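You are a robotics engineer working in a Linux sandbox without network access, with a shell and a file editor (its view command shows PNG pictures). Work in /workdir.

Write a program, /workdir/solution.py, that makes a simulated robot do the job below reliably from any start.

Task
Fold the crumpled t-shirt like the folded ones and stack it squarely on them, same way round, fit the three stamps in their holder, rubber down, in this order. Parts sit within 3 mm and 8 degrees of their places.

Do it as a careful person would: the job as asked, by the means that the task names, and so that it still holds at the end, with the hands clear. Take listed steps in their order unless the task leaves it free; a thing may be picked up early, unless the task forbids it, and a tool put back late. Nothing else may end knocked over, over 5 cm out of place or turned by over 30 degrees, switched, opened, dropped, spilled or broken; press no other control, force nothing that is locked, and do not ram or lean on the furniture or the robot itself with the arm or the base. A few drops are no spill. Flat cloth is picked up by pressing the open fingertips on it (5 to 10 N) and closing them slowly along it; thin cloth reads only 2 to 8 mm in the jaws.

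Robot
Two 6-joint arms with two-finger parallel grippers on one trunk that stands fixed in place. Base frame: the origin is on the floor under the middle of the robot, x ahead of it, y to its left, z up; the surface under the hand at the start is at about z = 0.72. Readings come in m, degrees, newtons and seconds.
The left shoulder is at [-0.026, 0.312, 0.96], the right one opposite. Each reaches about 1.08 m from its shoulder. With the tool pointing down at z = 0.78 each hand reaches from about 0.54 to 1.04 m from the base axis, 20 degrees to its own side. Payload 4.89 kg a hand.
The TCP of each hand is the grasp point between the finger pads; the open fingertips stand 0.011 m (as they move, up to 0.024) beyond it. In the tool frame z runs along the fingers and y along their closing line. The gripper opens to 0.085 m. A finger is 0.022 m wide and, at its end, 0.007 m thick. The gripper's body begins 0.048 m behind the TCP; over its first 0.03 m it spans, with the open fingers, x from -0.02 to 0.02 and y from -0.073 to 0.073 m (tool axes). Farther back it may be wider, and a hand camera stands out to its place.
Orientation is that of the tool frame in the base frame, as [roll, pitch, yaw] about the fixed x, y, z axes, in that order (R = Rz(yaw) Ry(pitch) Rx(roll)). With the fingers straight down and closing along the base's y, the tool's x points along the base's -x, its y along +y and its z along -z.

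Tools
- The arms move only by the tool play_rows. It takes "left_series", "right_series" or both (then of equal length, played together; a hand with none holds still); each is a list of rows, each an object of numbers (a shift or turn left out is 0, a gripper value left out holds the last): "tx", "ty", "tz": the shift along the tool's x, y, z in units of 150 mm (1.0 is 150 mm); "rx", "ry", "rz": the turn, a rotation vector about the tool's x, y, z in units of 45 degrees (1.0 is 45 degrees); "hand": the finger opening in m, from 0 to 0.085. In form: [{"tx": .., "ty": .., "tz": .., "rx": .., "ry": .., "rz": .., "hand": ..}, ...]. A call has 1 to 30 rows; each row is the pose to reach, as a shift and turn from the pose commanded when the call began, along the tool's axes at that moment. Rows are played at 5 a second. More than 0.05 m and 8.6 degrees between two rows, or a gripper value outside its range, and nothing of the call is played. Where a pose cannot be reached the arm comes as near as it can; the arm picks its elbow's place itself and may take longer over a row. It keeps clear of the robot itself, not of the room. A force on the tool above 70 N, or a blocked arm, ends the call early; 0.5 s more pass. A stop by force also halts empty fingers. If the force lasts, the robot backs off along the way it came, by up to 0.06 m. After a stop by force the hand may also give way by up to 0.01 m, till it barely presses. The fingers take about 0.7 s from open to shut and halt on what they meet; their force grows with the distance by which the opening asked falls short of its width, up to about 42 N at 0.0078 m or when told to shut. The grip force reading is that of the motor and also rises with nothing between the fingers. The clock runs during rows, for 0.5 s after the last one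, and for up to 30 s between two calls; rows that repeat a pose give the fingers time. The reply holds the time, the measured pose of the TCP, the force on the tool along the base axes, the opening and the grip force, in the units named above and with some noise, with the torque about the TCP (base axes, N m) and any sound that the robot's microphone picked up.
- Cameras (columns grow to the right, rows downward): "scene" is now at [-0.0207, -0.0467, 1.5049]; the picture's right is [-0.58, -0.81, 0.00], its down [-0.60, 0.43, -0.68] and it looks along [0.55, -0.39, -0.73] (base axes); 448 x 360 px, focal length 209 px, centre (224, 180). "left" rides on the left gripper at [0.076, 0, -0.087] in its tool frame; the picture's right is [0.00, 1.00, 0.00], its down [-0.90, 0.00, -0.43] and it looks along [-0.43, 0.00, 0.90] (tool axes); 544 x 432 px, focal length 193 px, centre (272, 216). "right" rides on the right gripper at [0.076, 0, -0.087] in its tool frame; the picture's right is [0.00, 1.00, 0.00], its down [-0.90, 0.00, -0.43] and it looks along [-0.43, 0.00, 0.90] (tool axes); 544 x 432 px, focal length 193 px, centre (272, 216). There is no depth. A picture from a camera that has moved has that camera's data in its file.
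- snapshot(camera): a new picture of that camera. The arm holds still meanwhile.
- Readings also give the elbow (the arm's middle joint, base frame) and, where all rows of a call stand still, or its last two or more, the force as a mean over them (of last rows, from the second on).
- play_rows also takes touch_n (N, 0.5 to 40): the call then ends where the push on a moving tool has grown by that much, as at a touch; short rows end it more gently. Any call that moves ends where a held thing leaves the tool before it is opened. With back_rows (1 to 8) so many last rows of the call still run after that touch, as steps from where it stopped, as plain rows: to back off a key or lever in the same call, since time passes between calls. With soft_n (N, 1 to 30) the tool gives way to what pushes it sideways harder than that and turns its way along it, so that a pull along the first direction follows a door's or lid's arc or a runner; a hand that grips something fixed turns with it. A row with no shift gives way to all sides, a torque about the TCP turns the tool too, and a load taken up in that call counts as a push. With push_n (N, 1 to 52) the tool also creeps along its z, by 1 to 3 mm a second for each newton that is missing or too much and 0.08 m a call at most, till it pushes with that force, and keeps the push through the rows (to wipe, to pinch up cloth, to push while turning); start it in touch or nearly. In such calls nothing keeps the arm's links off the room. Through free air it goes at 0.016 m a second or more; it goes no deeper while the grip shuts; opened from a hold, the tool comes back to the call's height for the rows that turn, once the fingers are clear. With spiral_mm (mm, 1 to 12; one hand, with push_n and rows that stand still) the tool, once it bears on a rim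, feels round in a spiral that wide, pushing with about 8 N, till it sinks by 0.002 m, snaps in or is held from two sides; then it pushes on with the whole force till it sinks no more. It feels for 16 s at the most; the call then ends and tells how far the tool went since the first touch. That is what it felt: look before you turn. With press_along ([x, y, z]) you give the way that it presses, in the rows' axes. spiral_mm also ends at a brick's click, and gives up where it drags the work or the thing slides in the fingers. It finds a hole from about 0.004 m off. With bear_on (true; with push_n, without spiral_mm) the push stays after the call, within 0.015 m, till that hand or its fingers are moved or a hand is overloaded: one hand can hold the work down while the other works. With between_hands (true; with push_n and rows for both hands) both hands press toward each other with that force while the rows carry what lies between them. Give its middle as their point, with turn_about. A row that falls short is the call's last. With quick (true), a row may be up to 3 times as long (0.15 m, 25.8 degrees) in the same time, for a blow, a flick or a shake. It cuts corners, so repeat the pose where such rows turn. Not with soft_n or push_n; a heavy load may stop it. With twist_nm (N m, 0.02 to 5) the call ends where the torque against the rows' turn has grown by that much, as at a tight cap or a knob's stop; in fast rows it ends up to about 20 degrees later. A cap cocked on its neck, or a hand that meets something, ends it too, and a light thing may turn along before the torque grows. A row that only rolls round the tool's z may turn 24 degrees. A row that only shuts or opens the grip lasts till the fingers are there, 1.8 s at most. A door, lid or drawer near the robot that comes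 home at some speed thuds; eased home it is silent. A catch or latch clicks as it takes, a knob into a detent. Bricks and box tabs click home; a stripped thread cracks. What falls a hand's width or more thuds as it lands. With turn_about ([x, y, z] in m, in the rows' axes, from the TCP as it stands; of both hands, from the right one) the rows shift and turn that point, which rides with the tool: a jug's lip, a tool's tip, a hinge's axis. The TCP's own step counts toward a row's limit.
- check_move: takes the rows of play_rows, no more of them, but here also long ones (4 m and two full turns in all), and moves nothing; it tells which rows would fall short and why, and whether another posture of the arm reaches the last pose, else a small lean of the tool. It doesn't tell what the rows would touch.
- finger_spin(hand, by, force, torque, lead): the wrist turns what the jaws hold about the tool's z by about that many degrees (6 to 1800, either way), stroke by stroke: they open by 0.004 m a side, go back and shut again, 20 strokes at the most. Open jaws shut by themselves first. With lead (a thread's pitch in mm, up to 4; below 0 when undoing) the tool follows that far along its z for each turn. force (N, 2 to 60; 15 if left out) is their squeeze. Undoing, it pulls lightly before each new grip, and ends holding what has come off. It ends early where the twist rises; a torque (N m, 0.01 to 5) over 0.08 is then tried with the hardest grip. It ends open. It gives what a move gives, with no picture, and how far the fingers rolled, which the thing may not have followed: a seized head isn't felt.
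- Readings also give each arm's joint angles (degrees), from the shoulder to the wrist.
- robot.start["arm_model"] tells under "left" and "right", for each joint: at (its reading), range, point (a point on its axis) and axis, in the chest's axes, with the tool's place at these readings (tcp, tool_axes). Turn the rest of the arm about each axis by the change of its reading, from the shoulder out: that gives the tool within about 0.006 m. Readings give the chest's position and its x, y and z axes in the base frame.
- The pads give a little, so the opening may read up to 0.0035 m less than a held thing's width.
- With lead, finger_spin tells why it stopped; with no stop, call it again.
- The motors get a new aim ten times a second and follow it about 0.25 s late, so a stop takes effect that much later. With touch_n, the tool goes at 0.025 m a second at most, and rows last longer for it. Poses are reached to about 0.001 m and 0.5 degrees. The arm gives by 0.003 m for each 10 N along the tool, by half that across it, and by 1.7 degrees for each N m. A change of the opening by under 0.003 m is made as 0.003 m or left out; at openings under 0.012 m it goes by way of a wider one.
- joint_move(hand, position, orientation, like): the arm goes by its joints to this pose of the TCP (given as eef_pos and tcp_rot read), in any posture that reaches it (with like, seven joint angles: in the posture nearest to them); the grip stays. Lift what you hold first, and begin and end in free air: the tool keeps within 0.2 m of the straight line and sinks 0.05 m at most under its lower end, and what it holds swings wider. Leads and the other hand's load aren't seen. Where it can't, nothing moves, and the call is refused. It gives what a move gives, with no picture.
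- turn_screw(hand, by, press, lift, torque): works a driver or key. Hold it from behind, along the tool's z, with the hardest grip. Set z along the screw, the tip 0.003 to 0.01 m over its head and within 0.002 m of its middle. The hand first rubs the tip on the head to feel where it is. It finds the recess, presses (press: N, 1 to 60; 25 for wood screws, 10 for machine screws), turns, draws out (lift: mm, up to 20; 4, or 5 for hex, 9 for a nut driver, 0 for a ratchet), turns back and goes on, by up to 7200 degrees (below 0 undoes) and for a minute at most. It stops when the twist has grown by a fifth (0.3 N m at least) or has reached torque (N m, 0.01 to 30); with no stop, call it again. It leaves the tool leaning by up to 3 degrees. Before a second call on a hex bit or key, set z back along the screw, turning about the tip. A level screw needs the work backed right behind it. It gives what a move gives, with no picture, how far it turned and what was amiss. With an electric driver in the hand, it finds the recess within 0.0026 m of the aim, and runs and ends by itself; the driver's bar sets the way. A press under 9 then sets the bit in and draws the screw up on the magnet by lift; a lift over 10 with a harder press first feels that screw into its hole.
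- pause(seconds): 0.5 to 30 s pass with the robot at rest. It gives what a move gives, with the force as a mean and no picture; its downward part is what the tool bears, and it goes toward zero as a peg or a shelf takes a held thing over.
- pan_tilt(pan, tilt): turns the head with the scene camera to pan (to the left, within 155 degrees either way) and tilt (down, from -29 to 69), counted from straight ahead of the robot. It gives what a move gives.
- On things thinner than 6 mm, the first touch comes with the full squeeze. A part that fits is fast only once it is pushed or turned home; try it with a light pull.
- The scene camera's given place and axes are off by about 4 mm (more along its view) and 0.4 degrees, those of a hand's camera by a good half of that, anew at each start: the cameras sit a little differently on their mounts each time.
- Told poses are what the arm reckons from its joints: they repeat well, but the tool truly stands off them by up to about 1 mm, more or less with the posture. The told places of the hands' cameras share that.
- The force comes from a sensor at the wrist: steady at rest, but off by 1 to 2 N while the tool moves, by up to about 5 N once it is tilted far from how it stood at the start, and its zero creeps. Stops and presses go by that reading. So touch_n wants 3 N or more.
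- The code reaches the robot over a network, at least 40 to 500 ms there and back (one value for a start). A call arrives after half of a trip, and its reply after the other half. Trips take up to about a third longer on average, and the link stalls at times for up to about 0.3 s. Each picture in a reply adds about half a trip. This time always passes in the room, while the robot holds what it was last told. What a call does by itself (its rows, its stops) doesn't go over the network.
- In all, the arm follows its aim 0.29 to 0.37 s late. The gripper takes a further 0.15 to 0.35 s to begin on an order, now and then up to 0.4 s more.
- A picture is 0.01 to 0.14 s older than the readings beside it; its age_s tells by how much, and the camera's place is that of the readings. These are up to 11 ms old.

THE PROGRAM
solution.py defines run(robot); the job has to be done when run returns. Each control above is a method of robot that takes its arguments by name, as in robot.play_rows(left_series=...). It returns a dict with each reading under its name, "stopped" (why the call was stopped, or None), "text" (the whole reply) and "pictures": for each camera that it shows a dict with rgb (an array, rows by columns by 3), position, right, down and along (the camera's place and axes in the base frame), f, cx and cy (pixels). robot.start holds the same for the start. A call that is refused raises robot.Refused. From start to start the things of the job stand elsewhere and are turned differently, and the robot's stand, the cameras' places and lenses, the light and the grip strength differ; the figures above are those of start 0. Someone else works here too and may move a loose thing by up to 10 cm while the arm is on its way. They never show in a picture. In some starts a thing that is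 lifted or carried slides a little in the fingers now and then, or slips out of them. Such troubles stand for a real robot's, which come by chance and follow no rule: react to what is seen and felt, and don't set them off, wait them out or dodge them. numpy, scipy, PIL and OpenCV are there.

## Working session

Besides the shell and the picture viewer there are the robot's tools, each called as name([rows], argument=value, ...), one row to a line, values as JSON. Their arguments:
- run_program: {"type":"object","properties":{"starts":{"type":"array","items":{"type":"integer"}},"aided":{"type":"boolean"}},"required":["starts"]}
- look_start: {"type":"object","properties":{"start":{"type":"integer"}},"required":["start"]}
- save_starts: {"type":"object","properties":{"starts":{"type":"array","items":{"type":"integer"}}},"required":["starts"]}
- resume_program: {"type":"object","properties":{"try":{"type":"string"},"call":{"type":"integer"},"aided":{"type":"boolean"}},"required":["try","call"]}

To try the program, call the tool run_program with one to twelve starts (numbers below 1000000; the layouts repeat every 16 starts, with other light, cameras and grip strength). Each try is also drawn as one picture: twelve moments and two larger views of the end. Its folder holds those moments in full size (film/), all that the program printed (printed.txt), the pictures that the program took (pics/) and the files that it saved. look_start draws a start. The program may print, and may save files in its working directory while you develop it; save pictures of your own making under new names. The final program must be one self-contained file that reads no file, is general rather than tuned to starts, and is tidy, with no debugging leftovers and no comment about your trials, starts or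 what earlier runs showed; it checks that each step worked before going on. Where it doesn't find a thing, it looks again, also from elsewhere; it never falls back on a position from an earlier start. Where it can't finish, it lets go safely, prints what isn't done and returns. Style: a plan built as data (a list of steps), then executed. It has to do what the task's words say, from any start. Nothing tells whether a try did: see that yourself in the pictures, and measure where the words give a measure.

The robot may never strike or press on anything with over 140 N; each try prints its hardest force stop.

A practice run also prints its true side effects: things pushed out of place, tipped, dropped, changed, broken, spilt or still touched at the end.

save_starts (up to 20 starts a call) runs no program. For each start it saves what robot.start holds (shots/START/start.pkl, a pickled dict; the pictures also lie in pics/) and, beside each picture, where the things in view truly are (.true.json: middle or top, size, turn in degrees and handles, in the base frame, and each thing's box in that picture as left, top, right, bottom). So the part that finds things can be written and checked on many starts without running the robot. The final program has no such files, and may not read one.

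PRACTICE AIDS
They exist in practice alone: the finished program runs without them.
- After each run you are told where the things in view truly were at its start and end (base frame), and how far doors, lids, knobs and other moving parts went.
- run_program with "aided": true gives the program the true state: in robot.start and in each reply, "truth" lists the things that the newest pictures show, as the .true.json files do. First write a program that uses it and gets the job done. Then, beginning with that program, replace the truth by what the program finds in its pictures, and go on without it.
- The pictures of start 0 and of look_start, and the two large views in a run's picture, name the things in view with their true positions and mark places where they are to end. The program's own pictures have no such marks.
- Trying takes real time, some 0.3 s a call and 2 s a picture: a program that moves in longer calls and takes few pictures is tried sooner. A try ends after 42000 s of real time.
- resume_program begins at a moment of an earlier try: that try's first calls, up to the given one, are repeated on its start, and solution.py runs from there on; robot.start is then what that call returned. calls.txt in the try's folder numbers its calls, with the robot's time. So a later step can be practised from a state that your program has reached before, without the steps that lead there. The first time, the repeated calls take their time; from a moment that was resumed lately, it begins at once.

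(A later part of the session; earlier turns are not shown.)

run_program(starts=[1,10,13,9,0,4], aided=true)

```text
start 1: the program ran to its end; ended at 266 s after 91 calls; force stops 0; side effects: pt tee is still touched; picture: runs/015_start1/film.png
truly, at the start (base frame, m): blue t-shirt middle [0.362, -0.058, 0.755], its own corners (two of the hem, then the upper outer ends) [[0.321, -0.079, 0.723], [0.362, -0.072, 0.721], [0.43, -0.11, 0.721], [0.308, 0.031, 0.721]], the middle of its top edge [0.407, -0.027, 0.727], 21% lying open; square stamp middle [0.479, 0.431, 0.736], turned 176.0 degrees; round stamp middle [0.515, 0.659, 0.736], turned -97.0 degrees; oblong stamp middle [0.515, 0.524, 0.736], turned 156.0 degrees; folded blue t-shirt middle [0.333, 0.603, 0.751], turned -89.0 degrees; folded blue t-shirt middle [0.344, 0.596, 0.73], turned -91.0 degrees; gift crate leaflet middle [0.641, -0.33, 0.853], turned 90.0 degrees; short divider middle [0.83, -0.175, 0.751], turned 180.0 degrees
truly, at the end (base frame, m): blue t-shirt middle [0.318, 0.606, 0.786], its own corners (two of the hem, then the upper outer ends) [[0.424, 0.64, 0.763], [0.377, 0.556, 0.785], [0.318, 0.547, 0.796], [0.287, 0.62, 0.774]], the middle of its top edge [0.408, 0.598, 0.794], 21% lying open; square stamp middle [0.479, 0.431, 0.736], turned 176.0 degrees; round stamp middle [0.515, 0.659, 0.736], turned -97.0 degrees; oblong stamp middle [0.515, 0.524, 0.736], turned 156.0 degrees; folded blue t-shirt middle [0.333, 0.603, 0.751], turned -89.0 degrees; folded blue t-shirt middle [0.344, 0.596, 0.73], turned -91.0 degrees
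CRASH

start 10: the program ran to its end; ended at 271 s after 96 calls; force stops 0; side effects: none; picture: runs/015_start10/film.png
truly, at the start (base frame, m): blue t-shirt middle [0.344, -0.027, 0.755], its own corners (two of the hem, then the upper outer ends) [[0.298, -0.021, 0.723], [0.336, -0.037, 0.721], [0.371, -0.108, 0.721], [0.35, 0.078, 0.721]], the middle of its top edge [0.399, -0.026, 0.726], 21% lying open; square stamp middle [0.608, 0.462, 0.736], turned 132.0 degrees; round stamp middle [0.467, 0.739, 0.736], turned -77.0 degrees; oblong stamp middle [0.465, 0.614, 0.736], turned -21.0 degrees; short divider middle [0.78, -0.125, 0.751], turned 180.0 degrees; gift crate leaflet middle [0.591, -0.28, 0.853], turned 90.0 degrees; short divider middle [0.78, -0.185, 0.751], turned 180.0 degrees; folded blue t-shirt middle [0.283, 0.653, 0.751], turned -89.0 degrees; red towel middle [0.874, 0.144, 0.745], its own corners [[0.903, 0.137, 0.724], [0.836, 0.209, 0.724], [0.862, 0.068, 0.759], [0.931, 0.014, 0.724]], 23% lying open; folded blue t-shirt middle [0.294, 0.646, 0.73], turned -91.0 degrees; greeting board middle [0.89, -0.155, 0.768], turned 90.0 degrees
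truly, at the end (base frame, m): blue t-shirt middle [0.285, 0.66, 0.778], its own corners (two of the hem, then the upper outer ends) [[0.366, 0.711, 0.772], [0.358, 0.667, 0.766], [0.408, 0.59, 0.735], [0.274, 0.721, 0.771]], the middle of its top edge [0.362, 0.641, 0.778], 25% lying open; square stamp middle [0.608, 0.462, 0.736], turned 132.0 degrees; round stamp middle [0.467, 0.739, 0.736], turned -77.0 degrees; oblong stamp middle [0.465, 0.614, 0.736], turned -21.0 degrees; folded blue t-shirt middle [0.281, 0.666, 0.751], turned -89.0 degrees; folded blue t-shirt middle [0.292, 0.648, 0.73], turned -92.0 degrees
CRASH

start 13: the program ran to its end; ended at 296 s after 82 calls; force stops 0; side effects: pt tee is still touched; picture: runs/015_start13/film.png
truly, at the start (base frame, m): blue t-shirt middle [0.355, -0.019, 0.755], its own corners (two of the hem, then the upper outer ends) [[0.311, -0.006, 0.723], [0.346, -0.028, 0.721], [0.369, -0.103, 0.721], [0.377, 0.083, 0.721]], the middle of its top edge [0.41, -0.026, 0.727], 21% lying open; square stamp middle [0.584, 0.48, 0.736], turned -152.0 degrees; round stamp middle [0.522, 0.744, 0.736], turned -80.0 degrees; oblong stamp middle [0.47, 0.445, 0.736], turned -130.0 degrees; folded blue t-shirt middle [0.333, 0.703, 0.751], turned -89.0 degrees; gift crate leaflet middle [0.641, -0.23, 0.853], turned 90.0 degrees; short divider middle [0.83, -0.075, 0.751], turned 180.0 degrees; short divider middle [0.83, -0.135, 0.751], turned 180.0 degrees
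truly, at the end (base frame, m): blue t-shirt middle [0.456, 0.039, 0.732], its own corners (two of the hem, then the upper outer ends) [[0.491, 0.062, 0.722], [0.305, -0.085, 0.722], [0.429, -0.154, 0.731], [0.545, 0.264, 0.747]], the middle of its top edge [0.587, 0.026, 0.722], 57% lying open; square stamp middle [0.584, 0.48, 0.736], turned -152.0 degrees; round stamp middle [0.522, 0.744, 0.736], turned -80.0 degrees; oblong stamp middle [0.47, 0.445, 0.736], turned -130.0 degrees; red towel middle [0.924, 0.194, 0.745], its own corners [[0.953, 0.187, 0.724], [0.886, 0.259, 0.724], [0.912, 0.118, 0.759], [0.981, 0.064, 0.724]], 23% lying open; short divider middle [0.83, -0.075, 0.751], turned 180.0 degrees
CRASH

start 9: the program ran to its end; ended at 286 s after 108 calls; force stops 5, the hardest at 99 N; side effects: gc leaflet was pushed out of place; picture: runs/015_start9/film.png
truly, at the start (base frame, m): blue t-shirt middle [0.364, -0.062, 0.755], its own corners (two of the hem, then the upper outer ends) [[0.318, -0.063, 0.723], [0.358, -0.074, 0.721], [0.402, -0.139, 0.721], [0.355, 0.042, 0.721]], the middle of its top edge [0.418, -0.053, 0.726], 21% lying open; square stamp middle [0.424, 0.517, 0.736], turned -64.0 degrees; round stamp middle [0.523, 0.738, 0.736], turned -113.0 degrees; oblong stamp middle [0.55, 0.418, 0.736], turned 35.0 degrees; folded blue t-shirt middle [0.333, 0.703, 0.751], turned -89.0 degrees; gift crate leaflet middle [0.641, -0.23, 0.853], turned 90.0 degrees
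truly, at the end (base frame, m): blue t-shirt middle [0.434, 0.155, 0.73], its own corners (two of the hem, then the upper outer ends) [[0.539, 0.33, 0.729], [0.597, 0.289, 0.728], [0.36, 0.087, 0.74], [0.378, 0.173, 0.752]], the middle of its top edge [0.325, 0.016, 0.723], 52% lying open; square stamp middle [0.424, 0.517, 0.736], turned -64.0 degrees; round stamp middle [0.523, 0.738, 0.736], turned -113.0 degrees; oblong stamp middle [0.563, 0.429, 0.736], turned 41.0 degrees; gift crate leaflet middle [0.511, -0.021, 0.853], turned 64.0 degrees
fold in the other side: a move ended early (stopped in row 14 (right hand): the force on the tool passed its limit at 82 N (the readings are from after the stop); the commanded pose is now the measured one)
fold the collar end over: a move ended early (stopped in row 13 (right hand): the force on the tool passed its limit at 81 N (the readings are from after the stop); the commanded pose is now the measured one)
fold the collar end over: a move ended early (stopped in row 13 (right hand): the force on the tool passed its limit at 70 N (the readings are from after the stop); the commanded pose is now the measured one)
fold the collar end over: a move ended early (stopped in row 16 (right hand): the force on the tool passed its limit at 87 N (the readings are from after the stop); the commanded pose is now the measured one)
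CRASH

start 0: the program ran to its end; ended at 283 s after 92 calls; force stops 0; side effects: pt tee is still touched; picture: runs/015_start0/film.png
truly, at the start (base frame, m): blue t-shirt middle [0.462, -0.886, 0.755], its own corners (two of the hem, then the upper outer ends) [[0.417, -0.899, 0.723], [0.459, -0.899, 0.721], [0.518, -0.95, 0.721], [0.425, -0.788, 0.721]], the middle of its top edge [0.512, -0.863, 0.726], 20% lying open; square stamp middle [0.444, -0.35, 0.736], turned 171.0 degrees; round stamp middle [0.57, -0.093, 0.736], turned -84.0 degrees; oblong stamp middle [0.559, -0.271, 0.736], turned -21.0 degrees; folded blue t-shirt middle [0.376, -0.15, 0.751], turned -89.0 degrees; folded blue t-shirt middle [0.387, -0.157, 0.73], turned -91.0 degrees
truly, at the end (base frame, m): blue t-shirt middle [0.585, 0.238, 0.729], its own corners (two of the hem, then the upper outer ends) [[0.769, 0.287, 0.733], [0.804, 0.236, 0.739], [0.518, 0.221, 0.725], [0.471, 0.217, 0.728]], the middle of its top edge [0.395, 0.241, 0.722], 48% lying open; square stamp middle [0.444, -0.35, 0.736], turned 171.0 degrees; round stamp middle [0.57, -0.093, 0.736], turned -84.0 degrees; oblong stamp middle [0.559, -0.271, 0.736], turned -21.0 degrees; folded blue t-shirt middle [0.376, -0.15, 0.751], turned -89.0 degrees; folded blue t-shirt middle [0.387, -0.157, 0.73], turned -91.0 degrees
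fold in the other side: the fingers caught no cloth
CRASH

start 4: the program ran to its end; ended at 280 s after 80 calls; force stops 0; side effects: pt tee is still touched; picture: runs/015_start4/film.png
truly, at the start (base frame, m): blue t-shirt middle [0.363, -0.822, 0.755], its own corners (two of the hem, then the upper outer ends) [[0.317, -0.821, 0.723], [0.356, -0.833, 0.721], [0.398, -0.9, 0.721], [0.357, -0.718, 0.721]], the middle of its top edge [0.417, -0.815, 0.726], 21% lying open; square stamp middle [0.486, -0.327, 0.736], turned 167.0 degrees; round stamp middle [0.578, -0.001, 0.736], turned 61.0 degrees; oblong stamp middle [0.574, -0.116, 0.736], turned 7.0 degrees; folded blue t-shirt middle [0.385, -0.129, 0.751], turned -84.0 degrees; folded blue t-shirt middle [0.399, -0.132, 0.73], turned -87.0 degrees
truly, at the end (base frame, m): blue t-shirt middle [0.615, 0.363, 0.727], its own corners (two of the hem, then the upper outer ends) [[0.436, 0.528, 0.729], [0.405, 0.222, 0.728], [0.73, 0.125, 0.733], [0.719, 0.599, 0.732]], the middle of its top edge [0.677, 0.36, 0.722], 78% lying open; square stamp middle [0.486, -0.327, 0.736], turned 167.0 degrees; round stamp middle [0.578, -0.001, 0.736], turned 61.0 degrees; oblong stamp middle [0.574, -0.116, 0.736], turned 7.0 degrees; folded blue t-shirt middle [0.385, -0.129, 0.751], turned -84.0 degrees; folded blue t-shirt middle [0.399, -0.132, 0.73], turned -87.0 degrees
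spread the shirt out on its face: a move ended early (out of reach)
CRASH
```

```bash
cd /workdir && cat dev/seq.py && for s in 4 13 0; do echo "=== $s"; grep -E 'best_way|PRINT|find |folding_m|snap.*find_shirt|SEEN|VARIANT|reach|STOP' runs/015_start$s/log.txt | cut -c1-190 | head -48; done
```

```text
# seq.py run start [start..]: top views of the shirt at each look
exec(open('/workdir/dev/lib.py').read())
run=int(sys.argv[1]); ims=[]; N=int(os.environ.get('N',8)); K=float(os.environ.get('K',.003)); A=int(os.environ.get('A',0)); B=int(os.environ.get('B',999))
for L in sys.argv[2:]:
    fs=[f for f in sorted(set(shot(run,L,'find_shirt')+shot(run,L,'stack_shirt-look')+shot(run,L,'on_pile'))) if A<=int(os.path.basename(f)[1:4])<=B]; row=[]
    lg=open(f'/workdir/runs/{run:03d}_start{L}/log.txt').read().split('\n')
    for f in fs:
        p=load(f); n=int(os.path.basename(f)[1:4])
        if 'own' in p: c=(p['own'][:,:2].max(0)+p['own'][:,:2].min(0))/2
        else: c=(p['position']+p['along']*(p['position'][2]-.72)/-p['along'][2])[:2]+0; c=c+unit(p['position'][:2]-c)*.15
        g=Grid(c-.34,c+.34,K); v=View(p,g,.728); im=up(v.rgb)
        i=next(k for k,l in enumerate(lg) if l.startswith('%d snap'%n)); nx=''
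        for l in lg[i+1:]:
            if 'best_way' in l: nx=l.split()[1]
            if l[:1].isdigit(): break
        if 'own' in p:
            for q,col in zip(p['own'],((255,0,0),(255,128,0),(0,255,0),(0,255,255),(255,0,255))): dots(im,g,q[:2],col,1,2)
        row.append(label(label(im,'%s:%d %s'%(L,n,nx)),'%.2f %.2f'%tuple(c),im.shape[0]-5))
    while len(row)%N: row.append(row[0]*0)
    ims+=row
save(ims,N)
=== 4
  # places_to_fold folding_margins 0.025 cpu 25.2
18 snap right find_shirt-look 0.21 0.838
  # by_edge find ['HEM'] 0.51 [  0.023  -0.779 161.593] area 0.20 print True cpu 0.8
  # by_edge find ['SHOULDERS'] 0.61 [   0.313   -0.87  -142.269] area 0.20 print True cpu 0.6
  # by_tip find ['CUFF'] 0.99 [ 0.465 -0.942 -0.153] area 0.20 print True cpu 0.3
  # draw_out best_way 0.025 rfar@1.2:25,rself@6.0:61 {'right': ([0.35, -0.74, 0.75, -5.46], [0.39, 0.51, 0.75, 40.0, -0.62, 36.47])} cpu 0.8
27 snap left find_shirt-look 0.42 0.784
  # by_edge find ['HEM'] 0.71 [ 0.784  0.595 52.939] area 0.42 print True cpu 0.8
  # by_edge find ['SHOULDERS'] 0.91 [   0.429    0.323 -145.095] area 0.42 print True cpu 0.6
  # broadside_way best_way -0.009 rfar@0.0:1,rtall@7.0:10 {'left': ([0.4, 0.51, 0.75, 44.05], [0.73, 0.61, 0.76, 10.0, 0.0, 0.0]), 'right': ([0.71, 0.28, 0.75, 71.58], [0.8, 0.16, 0.75, 10.0
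  # broadside_way best_way -0.028 rfar@2.8:-28,lroll@3.0:-15 {'left': ([0.4, 0.51, 0.75, 44.05], [0.29, 0.18, 0.76, 150.0, -0.0, -16.0]), 'right': ([0.71, 0.28, 0.75, -108.42], [0.51, 0.53, 
  # by_tip find ['CUFF'] 1.00 [ 0.631  0.544 67.495] area 0.42 print True cpu 0.3
  # draw_out best_way 0.045 lnear@0.0:51,lself@0.5:54 {'left': ([0.4, 0.51, 0.75, 45.0], [0.47, 0.6, 0.76, 0.0, -0.0, -20.0])} cpu 0.5
36 snap left find_shirt-look 0.38 0.77
  # by_edge find ['HEM'] 0.74 [   0.125    0.273 -172.882] area 0.38 print True cpu 0.8
  # by_edge find ['SHOULDERS'] 0.68 [ 0.519  0.547 25.058] area 0.38 print True cpu 0.7
  # broadside_way best_way 0.029 rfar@2.0:29,lself@3.0:73 {'left': ([0.48, 0.58, 0.75, -11.2], [0.73, 0.58, 0.76, 10.0, 0.0, 0.0]), 'right': ([0.54, 0.2, 0.75, 28.04], [0.8, 0.16, 0.76, 10.0
42 pull_taut left=11 right=11 touch=3 real 141 t 158.4 STOP 7 (right hand): touch l [0.4713, 0.6006, 1.1339] F[0.1, -1.8, -0.2] g0.0028/28.7 r [0.5474, 0.1772, 1.1315] F[0.2, 1.9, -0.5] g0.0
47 snap left find_shirt-look 0.72 0.744
  # by_edge find ['HEM'] 1.00 [ 0.905  0.398 17.463] area 0.74 print False cpu 0.8
  # lay_flat best_way 0.002 apart@4.0:2,rfar@6.0:7 {'left': ([0.49, 0.4, 0.75, 107.46], [0.73, 0.36, 0.75, -40.0, -6.43, -7.66]), 'right': ([0.56, 0.16, 0.75, 107.46], [0.53, 0.5, 0.75, -40.
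      ['right hand out of reach, approached as far as the arm can: row 5 (row 5: the arm would meet the other arm; short by 0.026 m and 0.0 degrees)']
PRINT spread the shirt out on its face: a move ended early (out of reach)
58 snap left find_shirt-look 0.31 0.778
  # by_edge find ['HEM'] 0.88 [ 0.913  0.379 14.755] area 0.31 print False cpu 0.7
  # by_edge find ['SHOULDERS'] 0.76 [ 0.665  0.259 15.66 ] area 0.31 print False cpu 0.6
  # by_tip find ['CUFF'] 0.96 [0.688 0.246 8.438] area 0.31 print False cpu 0.3
  # draw_out best_way 0.089 lself@4.0:89,lfar@2.0:92 {'left': ([0.55, 0.43, 0.75, 2.76], [0.45, 0.6, 0.76, 0.0, -0.0, -20.0])} cpu 0.5
67 snap left find_shirt-look 0.48 0.762
  # by_edge find ['HEM'] 0.76 [  0.75    0.199 -16.445] area 0.50 print True cpu 0.8
  # by_edge find ['SHOULDERS'] 0.87 [0.553 0.268 0.865] area 0.50 print True cpu 0.6
  # broadside_way best_way 0.064 rfar@7.0:64,rself@4.0:76 {'left': ([0.45, 0.56, 0.75, -2.44], [0.72, 0.6, 0.76, 0.0, 0.0, 0.0]), 'right': ([0.48, 0.13, 0.75, 10.55], [0.72, 0.13, 0.76, 0.0,
73 pull_taut left=11 right=11 touch=3 real 99 t 257.8 STOP 7 (left hand): touch l [0.4468, 0.5884, 1.1342] F[0.1, -2.4, -0.1] g0.0036/10.4 r [0.4875, 0.1042, 1.1321] F[0.1, 2.1, -1.1] g0.002
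78 snap left find_shirt-look 0.78 0.748
  # by_edge find ['HEM'] 1.00 [ 0.833  0.349 -2.867] area 0.84 print True cpu 0.8
  # lay_flat best_way 0.030 rfar@5.0:30,lself@1.8:33 {'left': ([0.45, 0.5, 0.75, -92.87], [0.73, 0.5, 0.75, -70.0, -9.4, -3.42]), 'right': ([0.43, 0.24, 0.75, 87.13], [0.8, 0.25, 0.75, 110.0
=== 13
  # places_to_fold folding_margins 0.001 cpu 34.0
18 snap left find_shirt-look 0.21 0.838
  # by_edge find ['HEM'] 0.51 [  0.036   0.106 147.557] area 0.20 print True cpu 0.8
  # by_edge find ['SHOULDERS'] 0.61 [   0.292   -0.053 -156.404] area 0.20 print True cpu 0.7
  # by_tip find ['CUFF'] 0.99 [  0.424  -0.157 -14.617] area 0.20 print True cpu 0.3
  # draw_out best_way 0.049 ltall@6.0:49,lfar@2.0:56 {'left': ([0.36, 0.06, 0.75, -20.13], [0.66, 0.31, 0.76, -40.0, -12.86, -15.32])} cpu 0.8
27 snap left find_shirt-look 0.4 0.77
  # by_edge find ['HEM'] 0.76 [  0.683  -0.179 -54.044] area 0.40 print True cpu 0.9
  # by_edge find ['SHOULDERS'] 0.89 [  0.641   0.161 -25.806] area 0.40 print True cpu 0.7
  # broadside_way best_way 0.015 rtall@6.0:16,lfar@2.0:32 {'left': ([0.64, 0.3, 0.75, -39.06], [0.3, 0.41, 0.75, 70.0, -32.0, 0.0]), 'right': ([0.4, -0.04, 0.75, -16.72], [0.71, 0.26, 0.75, 
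33 pull_taut left=11 right=11 touch=3 real 90 t 109.3 STOP 7 (right hand): touch l [0.6722, 0.3172, 1.1291] F[-3.2, -0.9, -2.9] g0.0032/20.9 r [0.3852, -0.0414, 1.1295] F[0.1, 2.3, -1.1] g0.
38 snap left find_shirt-look 0.8 0.749
  # by_edge find ['HEM'] 1.00 [ 0.545  0.442 70.288] area 0.85 print True cpu 0.9
  # lay_flat best_way 0.021 rtall@6.0:21,rfar@6.0:35 {'left': ([0.29, 0.11, 0.75, -19.71], [0.5, 0.37, 0.75, -50.0, -7.66, -6.43]), 'right': ([0.53, 0.03, 0.75, -19.71], [0.65, 0.19, 0.75, -
47 snap left find_shirt-look 0.94 0.746
  # back_of find ['BODY'] 1.00 [   0.274    0.014 -139.061] area 0.99 print False cpu 1.9
  # lies_ready folding_margins -0.010 cpu 2.5
  # back_of find ['BODY'] 1.00 [   0.274    0.014 -139.061] area 0.99 print False cpu 2.2
  # by_edge find ['HEM'] 1.00 [   0.28     0.014 -138.853] area 0.99 print False cpu 1.0
  # lay_flat best_way -0.015 rtall@0.0:-15,rfar@0.0:52 {'right': ([0.66, 0.18, 0.75, 131.15], [0.65, 0.18, 0.75, 130.0, 24.34, -6.43]), 'left': ([0.49, 0.37, 0.75, -48.85], [0.5, 0.37, 0.75,
  # by_edge find ['SHOULDERS'] 0.98 [   0.267    0.01  -136.835] area 0.99 print False cpu 0.7
  # lay_flat best_way -0.025 lnear@6.0:-14,lself@0.0:-6 {'right': ([0.39, -0.03, 0.75, 156.14], [0.33, 0.07, 0.75, 132.97, 9.4, 3.42]), 'left': ([0.24, 0.13, 0.75, 110.19], [0.26, 0.27, 0.75
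  # lay_flat best_way -0.097 apart@5.0:-97,lself@0.0:-31 {'left': ([0.22, 0.22, 0.75, 108.72], [0.64, 0.19, 0.75, -50.0, -7.66, 9.57]), 'right': ([0.29, 0.04, 0.75, 108.72], [0.51, 0.35, 0.7
  # by_tip find ['CUFF'] 1.00 [  0.321   0.019 -15.963] area 0.99 print False cpu 0.4
  # draw_out best_way 0.020 lnear@0.0:29,lfar@3.0:31 {'left': ([0.3, 0.24, 0.75, 16.71], [0.49, 0.31, 0.75, -10.0, -35.47, -19.7])} cpu 1.3
56 snap left find_shirt-look 0.41 0.76
  # by_edge find ['HEM'] 0.68 [  0.766  -0.018 -24.155] area 0.43 print False cpu 0.8
  # by_edge find ['SHOULDERS'] 0.89 [  0.337   0.06  176.016] area 0.43 print False cpu 0.7
  # broadside_way best_way 0.017 rtall@6.2:17,rfar@5.0:31 {'left': ([0.45, 0.31, 0.75, 0.92], [0.33, 0.41, 0.75, 70.0, -32.0, 0.0]), 'right': ([0.4, -0.07, 0.75, -8.24], [0.71, 0.26, 0.75, 7
62 pull_taut left=11 right=11 touch=3 real 150 t 221.2 STOP 7 (left hand): touch l [0.474, 0.3374, 1.1297] F[-3.1, -1.6, -2.9] g0.004/20.4 r [0.4004, -0.0896, 1.1298] F[-1.4, 3.8, -1.0] g0.0
67 snap left find_shirt-look 0.69 0.751
  # by_edge find ['HEM'] 1.00 [ 0.577  0.484 64.19 ] area 0.72 print False cpu 0.7
  # lay_flat best_way 0.009 apart@1.0:9,lroll@2.0:12 {'right': ([0.29, 0.19, 0.75, -25.81], [0.67, 0.19, 0.75, 120.0, 12.46, -15.69]), 'left': ([0.52, 0.07, 0.75, -25.81], [0.55, 0.41, 0.75,
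76 snap left find_shirt-look 0.97 0.739
  # by_edge find ['HEM'] 1.00 [   0.253    0.105 -151.479] area 1.03 print True cpu 0.8
  # lay_flat best_way -0.011 rtall@0.0:-11,apart@4.8:-7 {'right': ([0.66, 0.18, 0.75, 118.52], [0.34, 0.36, 0.75, 0.0, 10.11, -13.76]), 'left': ([0.54, 0.41, 0.75, 118.52], [0.59, 0.36, 0.75
  # by_edge find ['SHOULDERS'] 1.00 [   0.249    0.103 -150.651] area 1.03 print True cpu 0.6
  # lay_flat best_way -0.019 lself@0.0:2,lnear@0.0:10 {'right': ([0.36, 0.04, 0.75, 142.32], [0.57, 0.03, 0.75, 92.97, 22.6, 3.42]), 'left': ([0.25, 0.23, 0.75, -83.62], [0.66, 0.23, 0.75, -
  # by_tip find ['CUFF'] 1.00 [  0.293   0.104 -30.217] area 1.03 print True cpu 0.3
  # draw_out best_way -0.008 lroll@3.0:-8,lnear@0.0:32 {'left': ([0.32, 0.33, 0.75, 2.7], [0.37, -0.16, 0.76, -190.0, -12.53, 19.7])} cpu 1.4
  # draw_out best_way -0.107 apart@1.0:-107,rroll@1.0:-21 {'right': ([0.25, 0.35, 0.75, 227.69], [0.38, -0.21, 0.75, -10.0, -28.53, 19.7])} cpu 0.9
  # draw_out best_way 0.036 rroll@2.0:36,rfar@6.0:39 {'right': ([0.45, -0.03, 0.75, 8.43], [0.54, 0.27, 0.76, 160.0, -1.09, -10.61])} cpu 0.8
              *(Leg({hand: within_reach(hand, raised(p, up)) for hand, p in back.items()}, speed)
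=== 0
  # places_to_fold folding_margins 0.025 cpu 25.1
18 snap right find_shirt-look 0.2 0.838
  # by_edge find ['HEM'] 0.51 [  0.123  -0.945 178.147] area 0.21 print True cpu 0.8
  # by_edge find ['SHOULDERS'] 0.70 [   0.422   -0.952 -126.026] area 0.21 print True cpu 0.6
  # by_tip find ['CUFF'] 1.00 [ 0.589 -0.975 16.701] area 0.21 print True cpu 0.3
  # draw_out best_way 0.031 rself@6.0:31,rfar@5.0:35 {'right': ([0.42, -0.82, 0.75, 13.72], [0.41, 0.5, 0.75, 0.0, 19.61, 31.38])} cpu 0.8
27 snap left find_shirt-look 0.36 0.769
  # by_edge find ['HEM'] 0.69 [ 0.772  0.231 -0.67 ] area 0.37 print False cpu 0.9
  # by_edge find ['SHOULDERS'] 0.86 [   0.322    0.22  -178.822] area 0.37 print False cpu 0.7
  # broadside_way best_way 0.061 lself@1.0:61,rfar@7.0:67 {'left': ([0.42, 0.5, 0.75, -11.72], [0.75, 0.52, 0.76, 0.0, 0.0, 0.0]), 'right': ([0.38, 0.11, 0.75, -13.46], [0.75, 0.08, 0.76, 0.
33 pull_taut left=11 right=11 touch=3 real 149 t 121.3 STOP 11 (left hand): touch l [0.4296, 0.5693, 1.1339] F[-0.4, -2.4, -0.4] g0.0033/41.6 r [0.377, 0.0453, 1.1331] F[-0.3, 2.8, 0.1] g0.0
38 snap left find_shirt-look 0.55 0.743
  # by_edge find ['HEM'] 0.70 [  0.95    0.232 -12.684] area 0.62 print False cpu 1.0
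  # by_edge find ['SHOULDERS'] 0.95 [  0.581   0.437 139.424] area 0.62 print False cpu 0.7
  # lay_flat best_way 0.030 lfar@2.0:30,rfar@2.0:38 {'right': ([0.56, 0.31, 0.75, 72.4], [0.43, 0.14, 0.75, 112.97, 10.0, 0.0]), 'left': ([0.7, 0.48, 0.75, 26.45], [0.43, 0.36, 0.75, 67.03, 
47 snap left find_shirt-look 0.81 0.752
  # back_of find ['BODY'] 0.97 [   0.38     0.235 -175.21 ] area 0.90 print False cpu 1.8
  # lies_ready folding_margins 0.025 cpu 1.2
  # shirt_as find ['BODY'] 0.97 [   0.38     0.236 -175.431] area 0.90 print False cpu 0.3
  # shirt_as find [] 0.87 [   0.39     0.16  -162.403] area 0.90 print False cpu 0.4
  # shirt_as find ['HALF_OPEN'] 0.67 [   0.401    0.145 -157.964] area 0.90 print False cpu 0.4
  # fold_over best_way 0.021 apart@3.0:21,rfar@3.0:41 {'right': ([0.54, 0.07, 0.75, 4.57], [0.52, 0.25, 0.76, 4.57, 8.06, -21.67]), 'left': ([0.8, 0.15, 0.75, 4.57], [0.79, 0.23, 0.76, 4.57,
55 snap left find_shirt-look 0.66 0.752
  # shirt_as find ['BODY'] 0.76 [   0.394    0.156 -159.848] area 0.73 print False cpu 0.3
  # shirt_as find [] 0.94 [   0.394    0.162 -157.463] area 0.73 print False cpu 0.4
  # shirt_as find ['HALF_OPEN'] 0.95 [   0.382    0.233 -176.481] area 0.73 print False cpu 0.4
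  # shirt_as find ['HALF_OPEN'] 0.96 [   0.382    0.234 -176.823] area 0.73 print False cpu 0.4
  # shirt_as find [] 0.84 [   0.376    0.23  -171.004] area 0.73 print False cpu 0.5
  # shirt_as find ['STRIP'] 0.66 [   0.382    0.236 -177.654] area 0.73 print False cpu 0.4
  # fold_over best_way -0.011 rfar@0.0:8,apart@2.0:40 {'right': ([0.44, 0.42, 0.75, 3.18], [0.48, 0.24, 0.76, 20.11, 9.95, 29.38]), 'left': ([0.76, 0.38, 0.75, 3.18], [0.76, 0.3, 0.76, 3.18,
  # fold_over best_way 0.098 lnear@0.0:98,lself@3.0:171 {'left': ([0.45, 0.42, 0.75, 3.18], [0.48, 0.24, 0.76, 20.11, -6.05, 29.38])} cpu 0.1
63 snap left find_shirt-look 0.57 0.76
  # shirt_as find ['HALF_OPEN'] 0.93 [   0.386    0.177 -166.459] area 0.63 print False cpu 0.4
  # shirt_as find [] 0.93 [   0.383    0.227 -175.462] area 0.63 print False cpu 0.4
  # shirt_as find ['STRIP'] 0.78 [   0.376    0.218 -165.328] area 0.63 print False cpu 0.4
  # fold_over best_way 0.039 rfar@0.0:55,apart@0.0:69 {'left': ([0.75, 0.4, 0.75, 13.54], [0.77, 0.3, 0.76, 13.54, -7.02, 29.17]), 'right': ([0.49, 0.32, 0.75, 13.54], [0.51, 0.27, 0.76, 13.
71 snap left find_shirt-look 0.49 0.763
  # shirt_as find ['HALF_OPEN'] 0.72 [  0.389   0.238 174.632] area 0.54 print False cpu 0.3
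  # shirt_as find [] 0.91 [   0.382    0.213 -174.843] area 0.54 print False cpu 0.3
  # shirt_as find ['STRIP'] 0.91 [   0.384    0.216 -173.204] area 0.54 print False cpu 0.4
  # fold_over best_way 0.036 rfar@0.0:53,rself@1.0:73 {'right': ([0.54, 0.32, 0.75, 6.8], [0.54, 0.28, 0.76, 6.8, 28.45, 29.79]), 'left': ([0.77, 0.35, 0.75, 6.8], [0.77, 0.31, 0.76, 6.8, -3
PRINT fold in the other side: the fingers caught no cloth
82 snap left find_shirt-look 0.49 0.761
  # shirt_as find ['HALF_OPEN'] 0.70 [  0.387   0.24  171.677] area 0.54 print False cpu 0.5
  # shirt_as find [] 0.87 [  0.389   0.23  177.38 ] area 0.54 print False cpu 0.5
  # shirt_as find ['STRIP'] 0.95 [   0.384    0.224 -175.728] area 0.54 print False cpu 0.4
  # fold_over best_way 0.191 lnear@0.0:205,lself@4.0:225 {'left': ([0.54, 0.32, 0.75, 4.27], [0.54, 0.28, 0.76, 4.27, -2.23, 29.92])} cpu 0.1
90 snap left find_shirt-look 0.48 0.76
```

```bash
cd /workdir && N=9 python dev/seq.py 15 0 4 13 9 && echo OK
```

```text
OK
```

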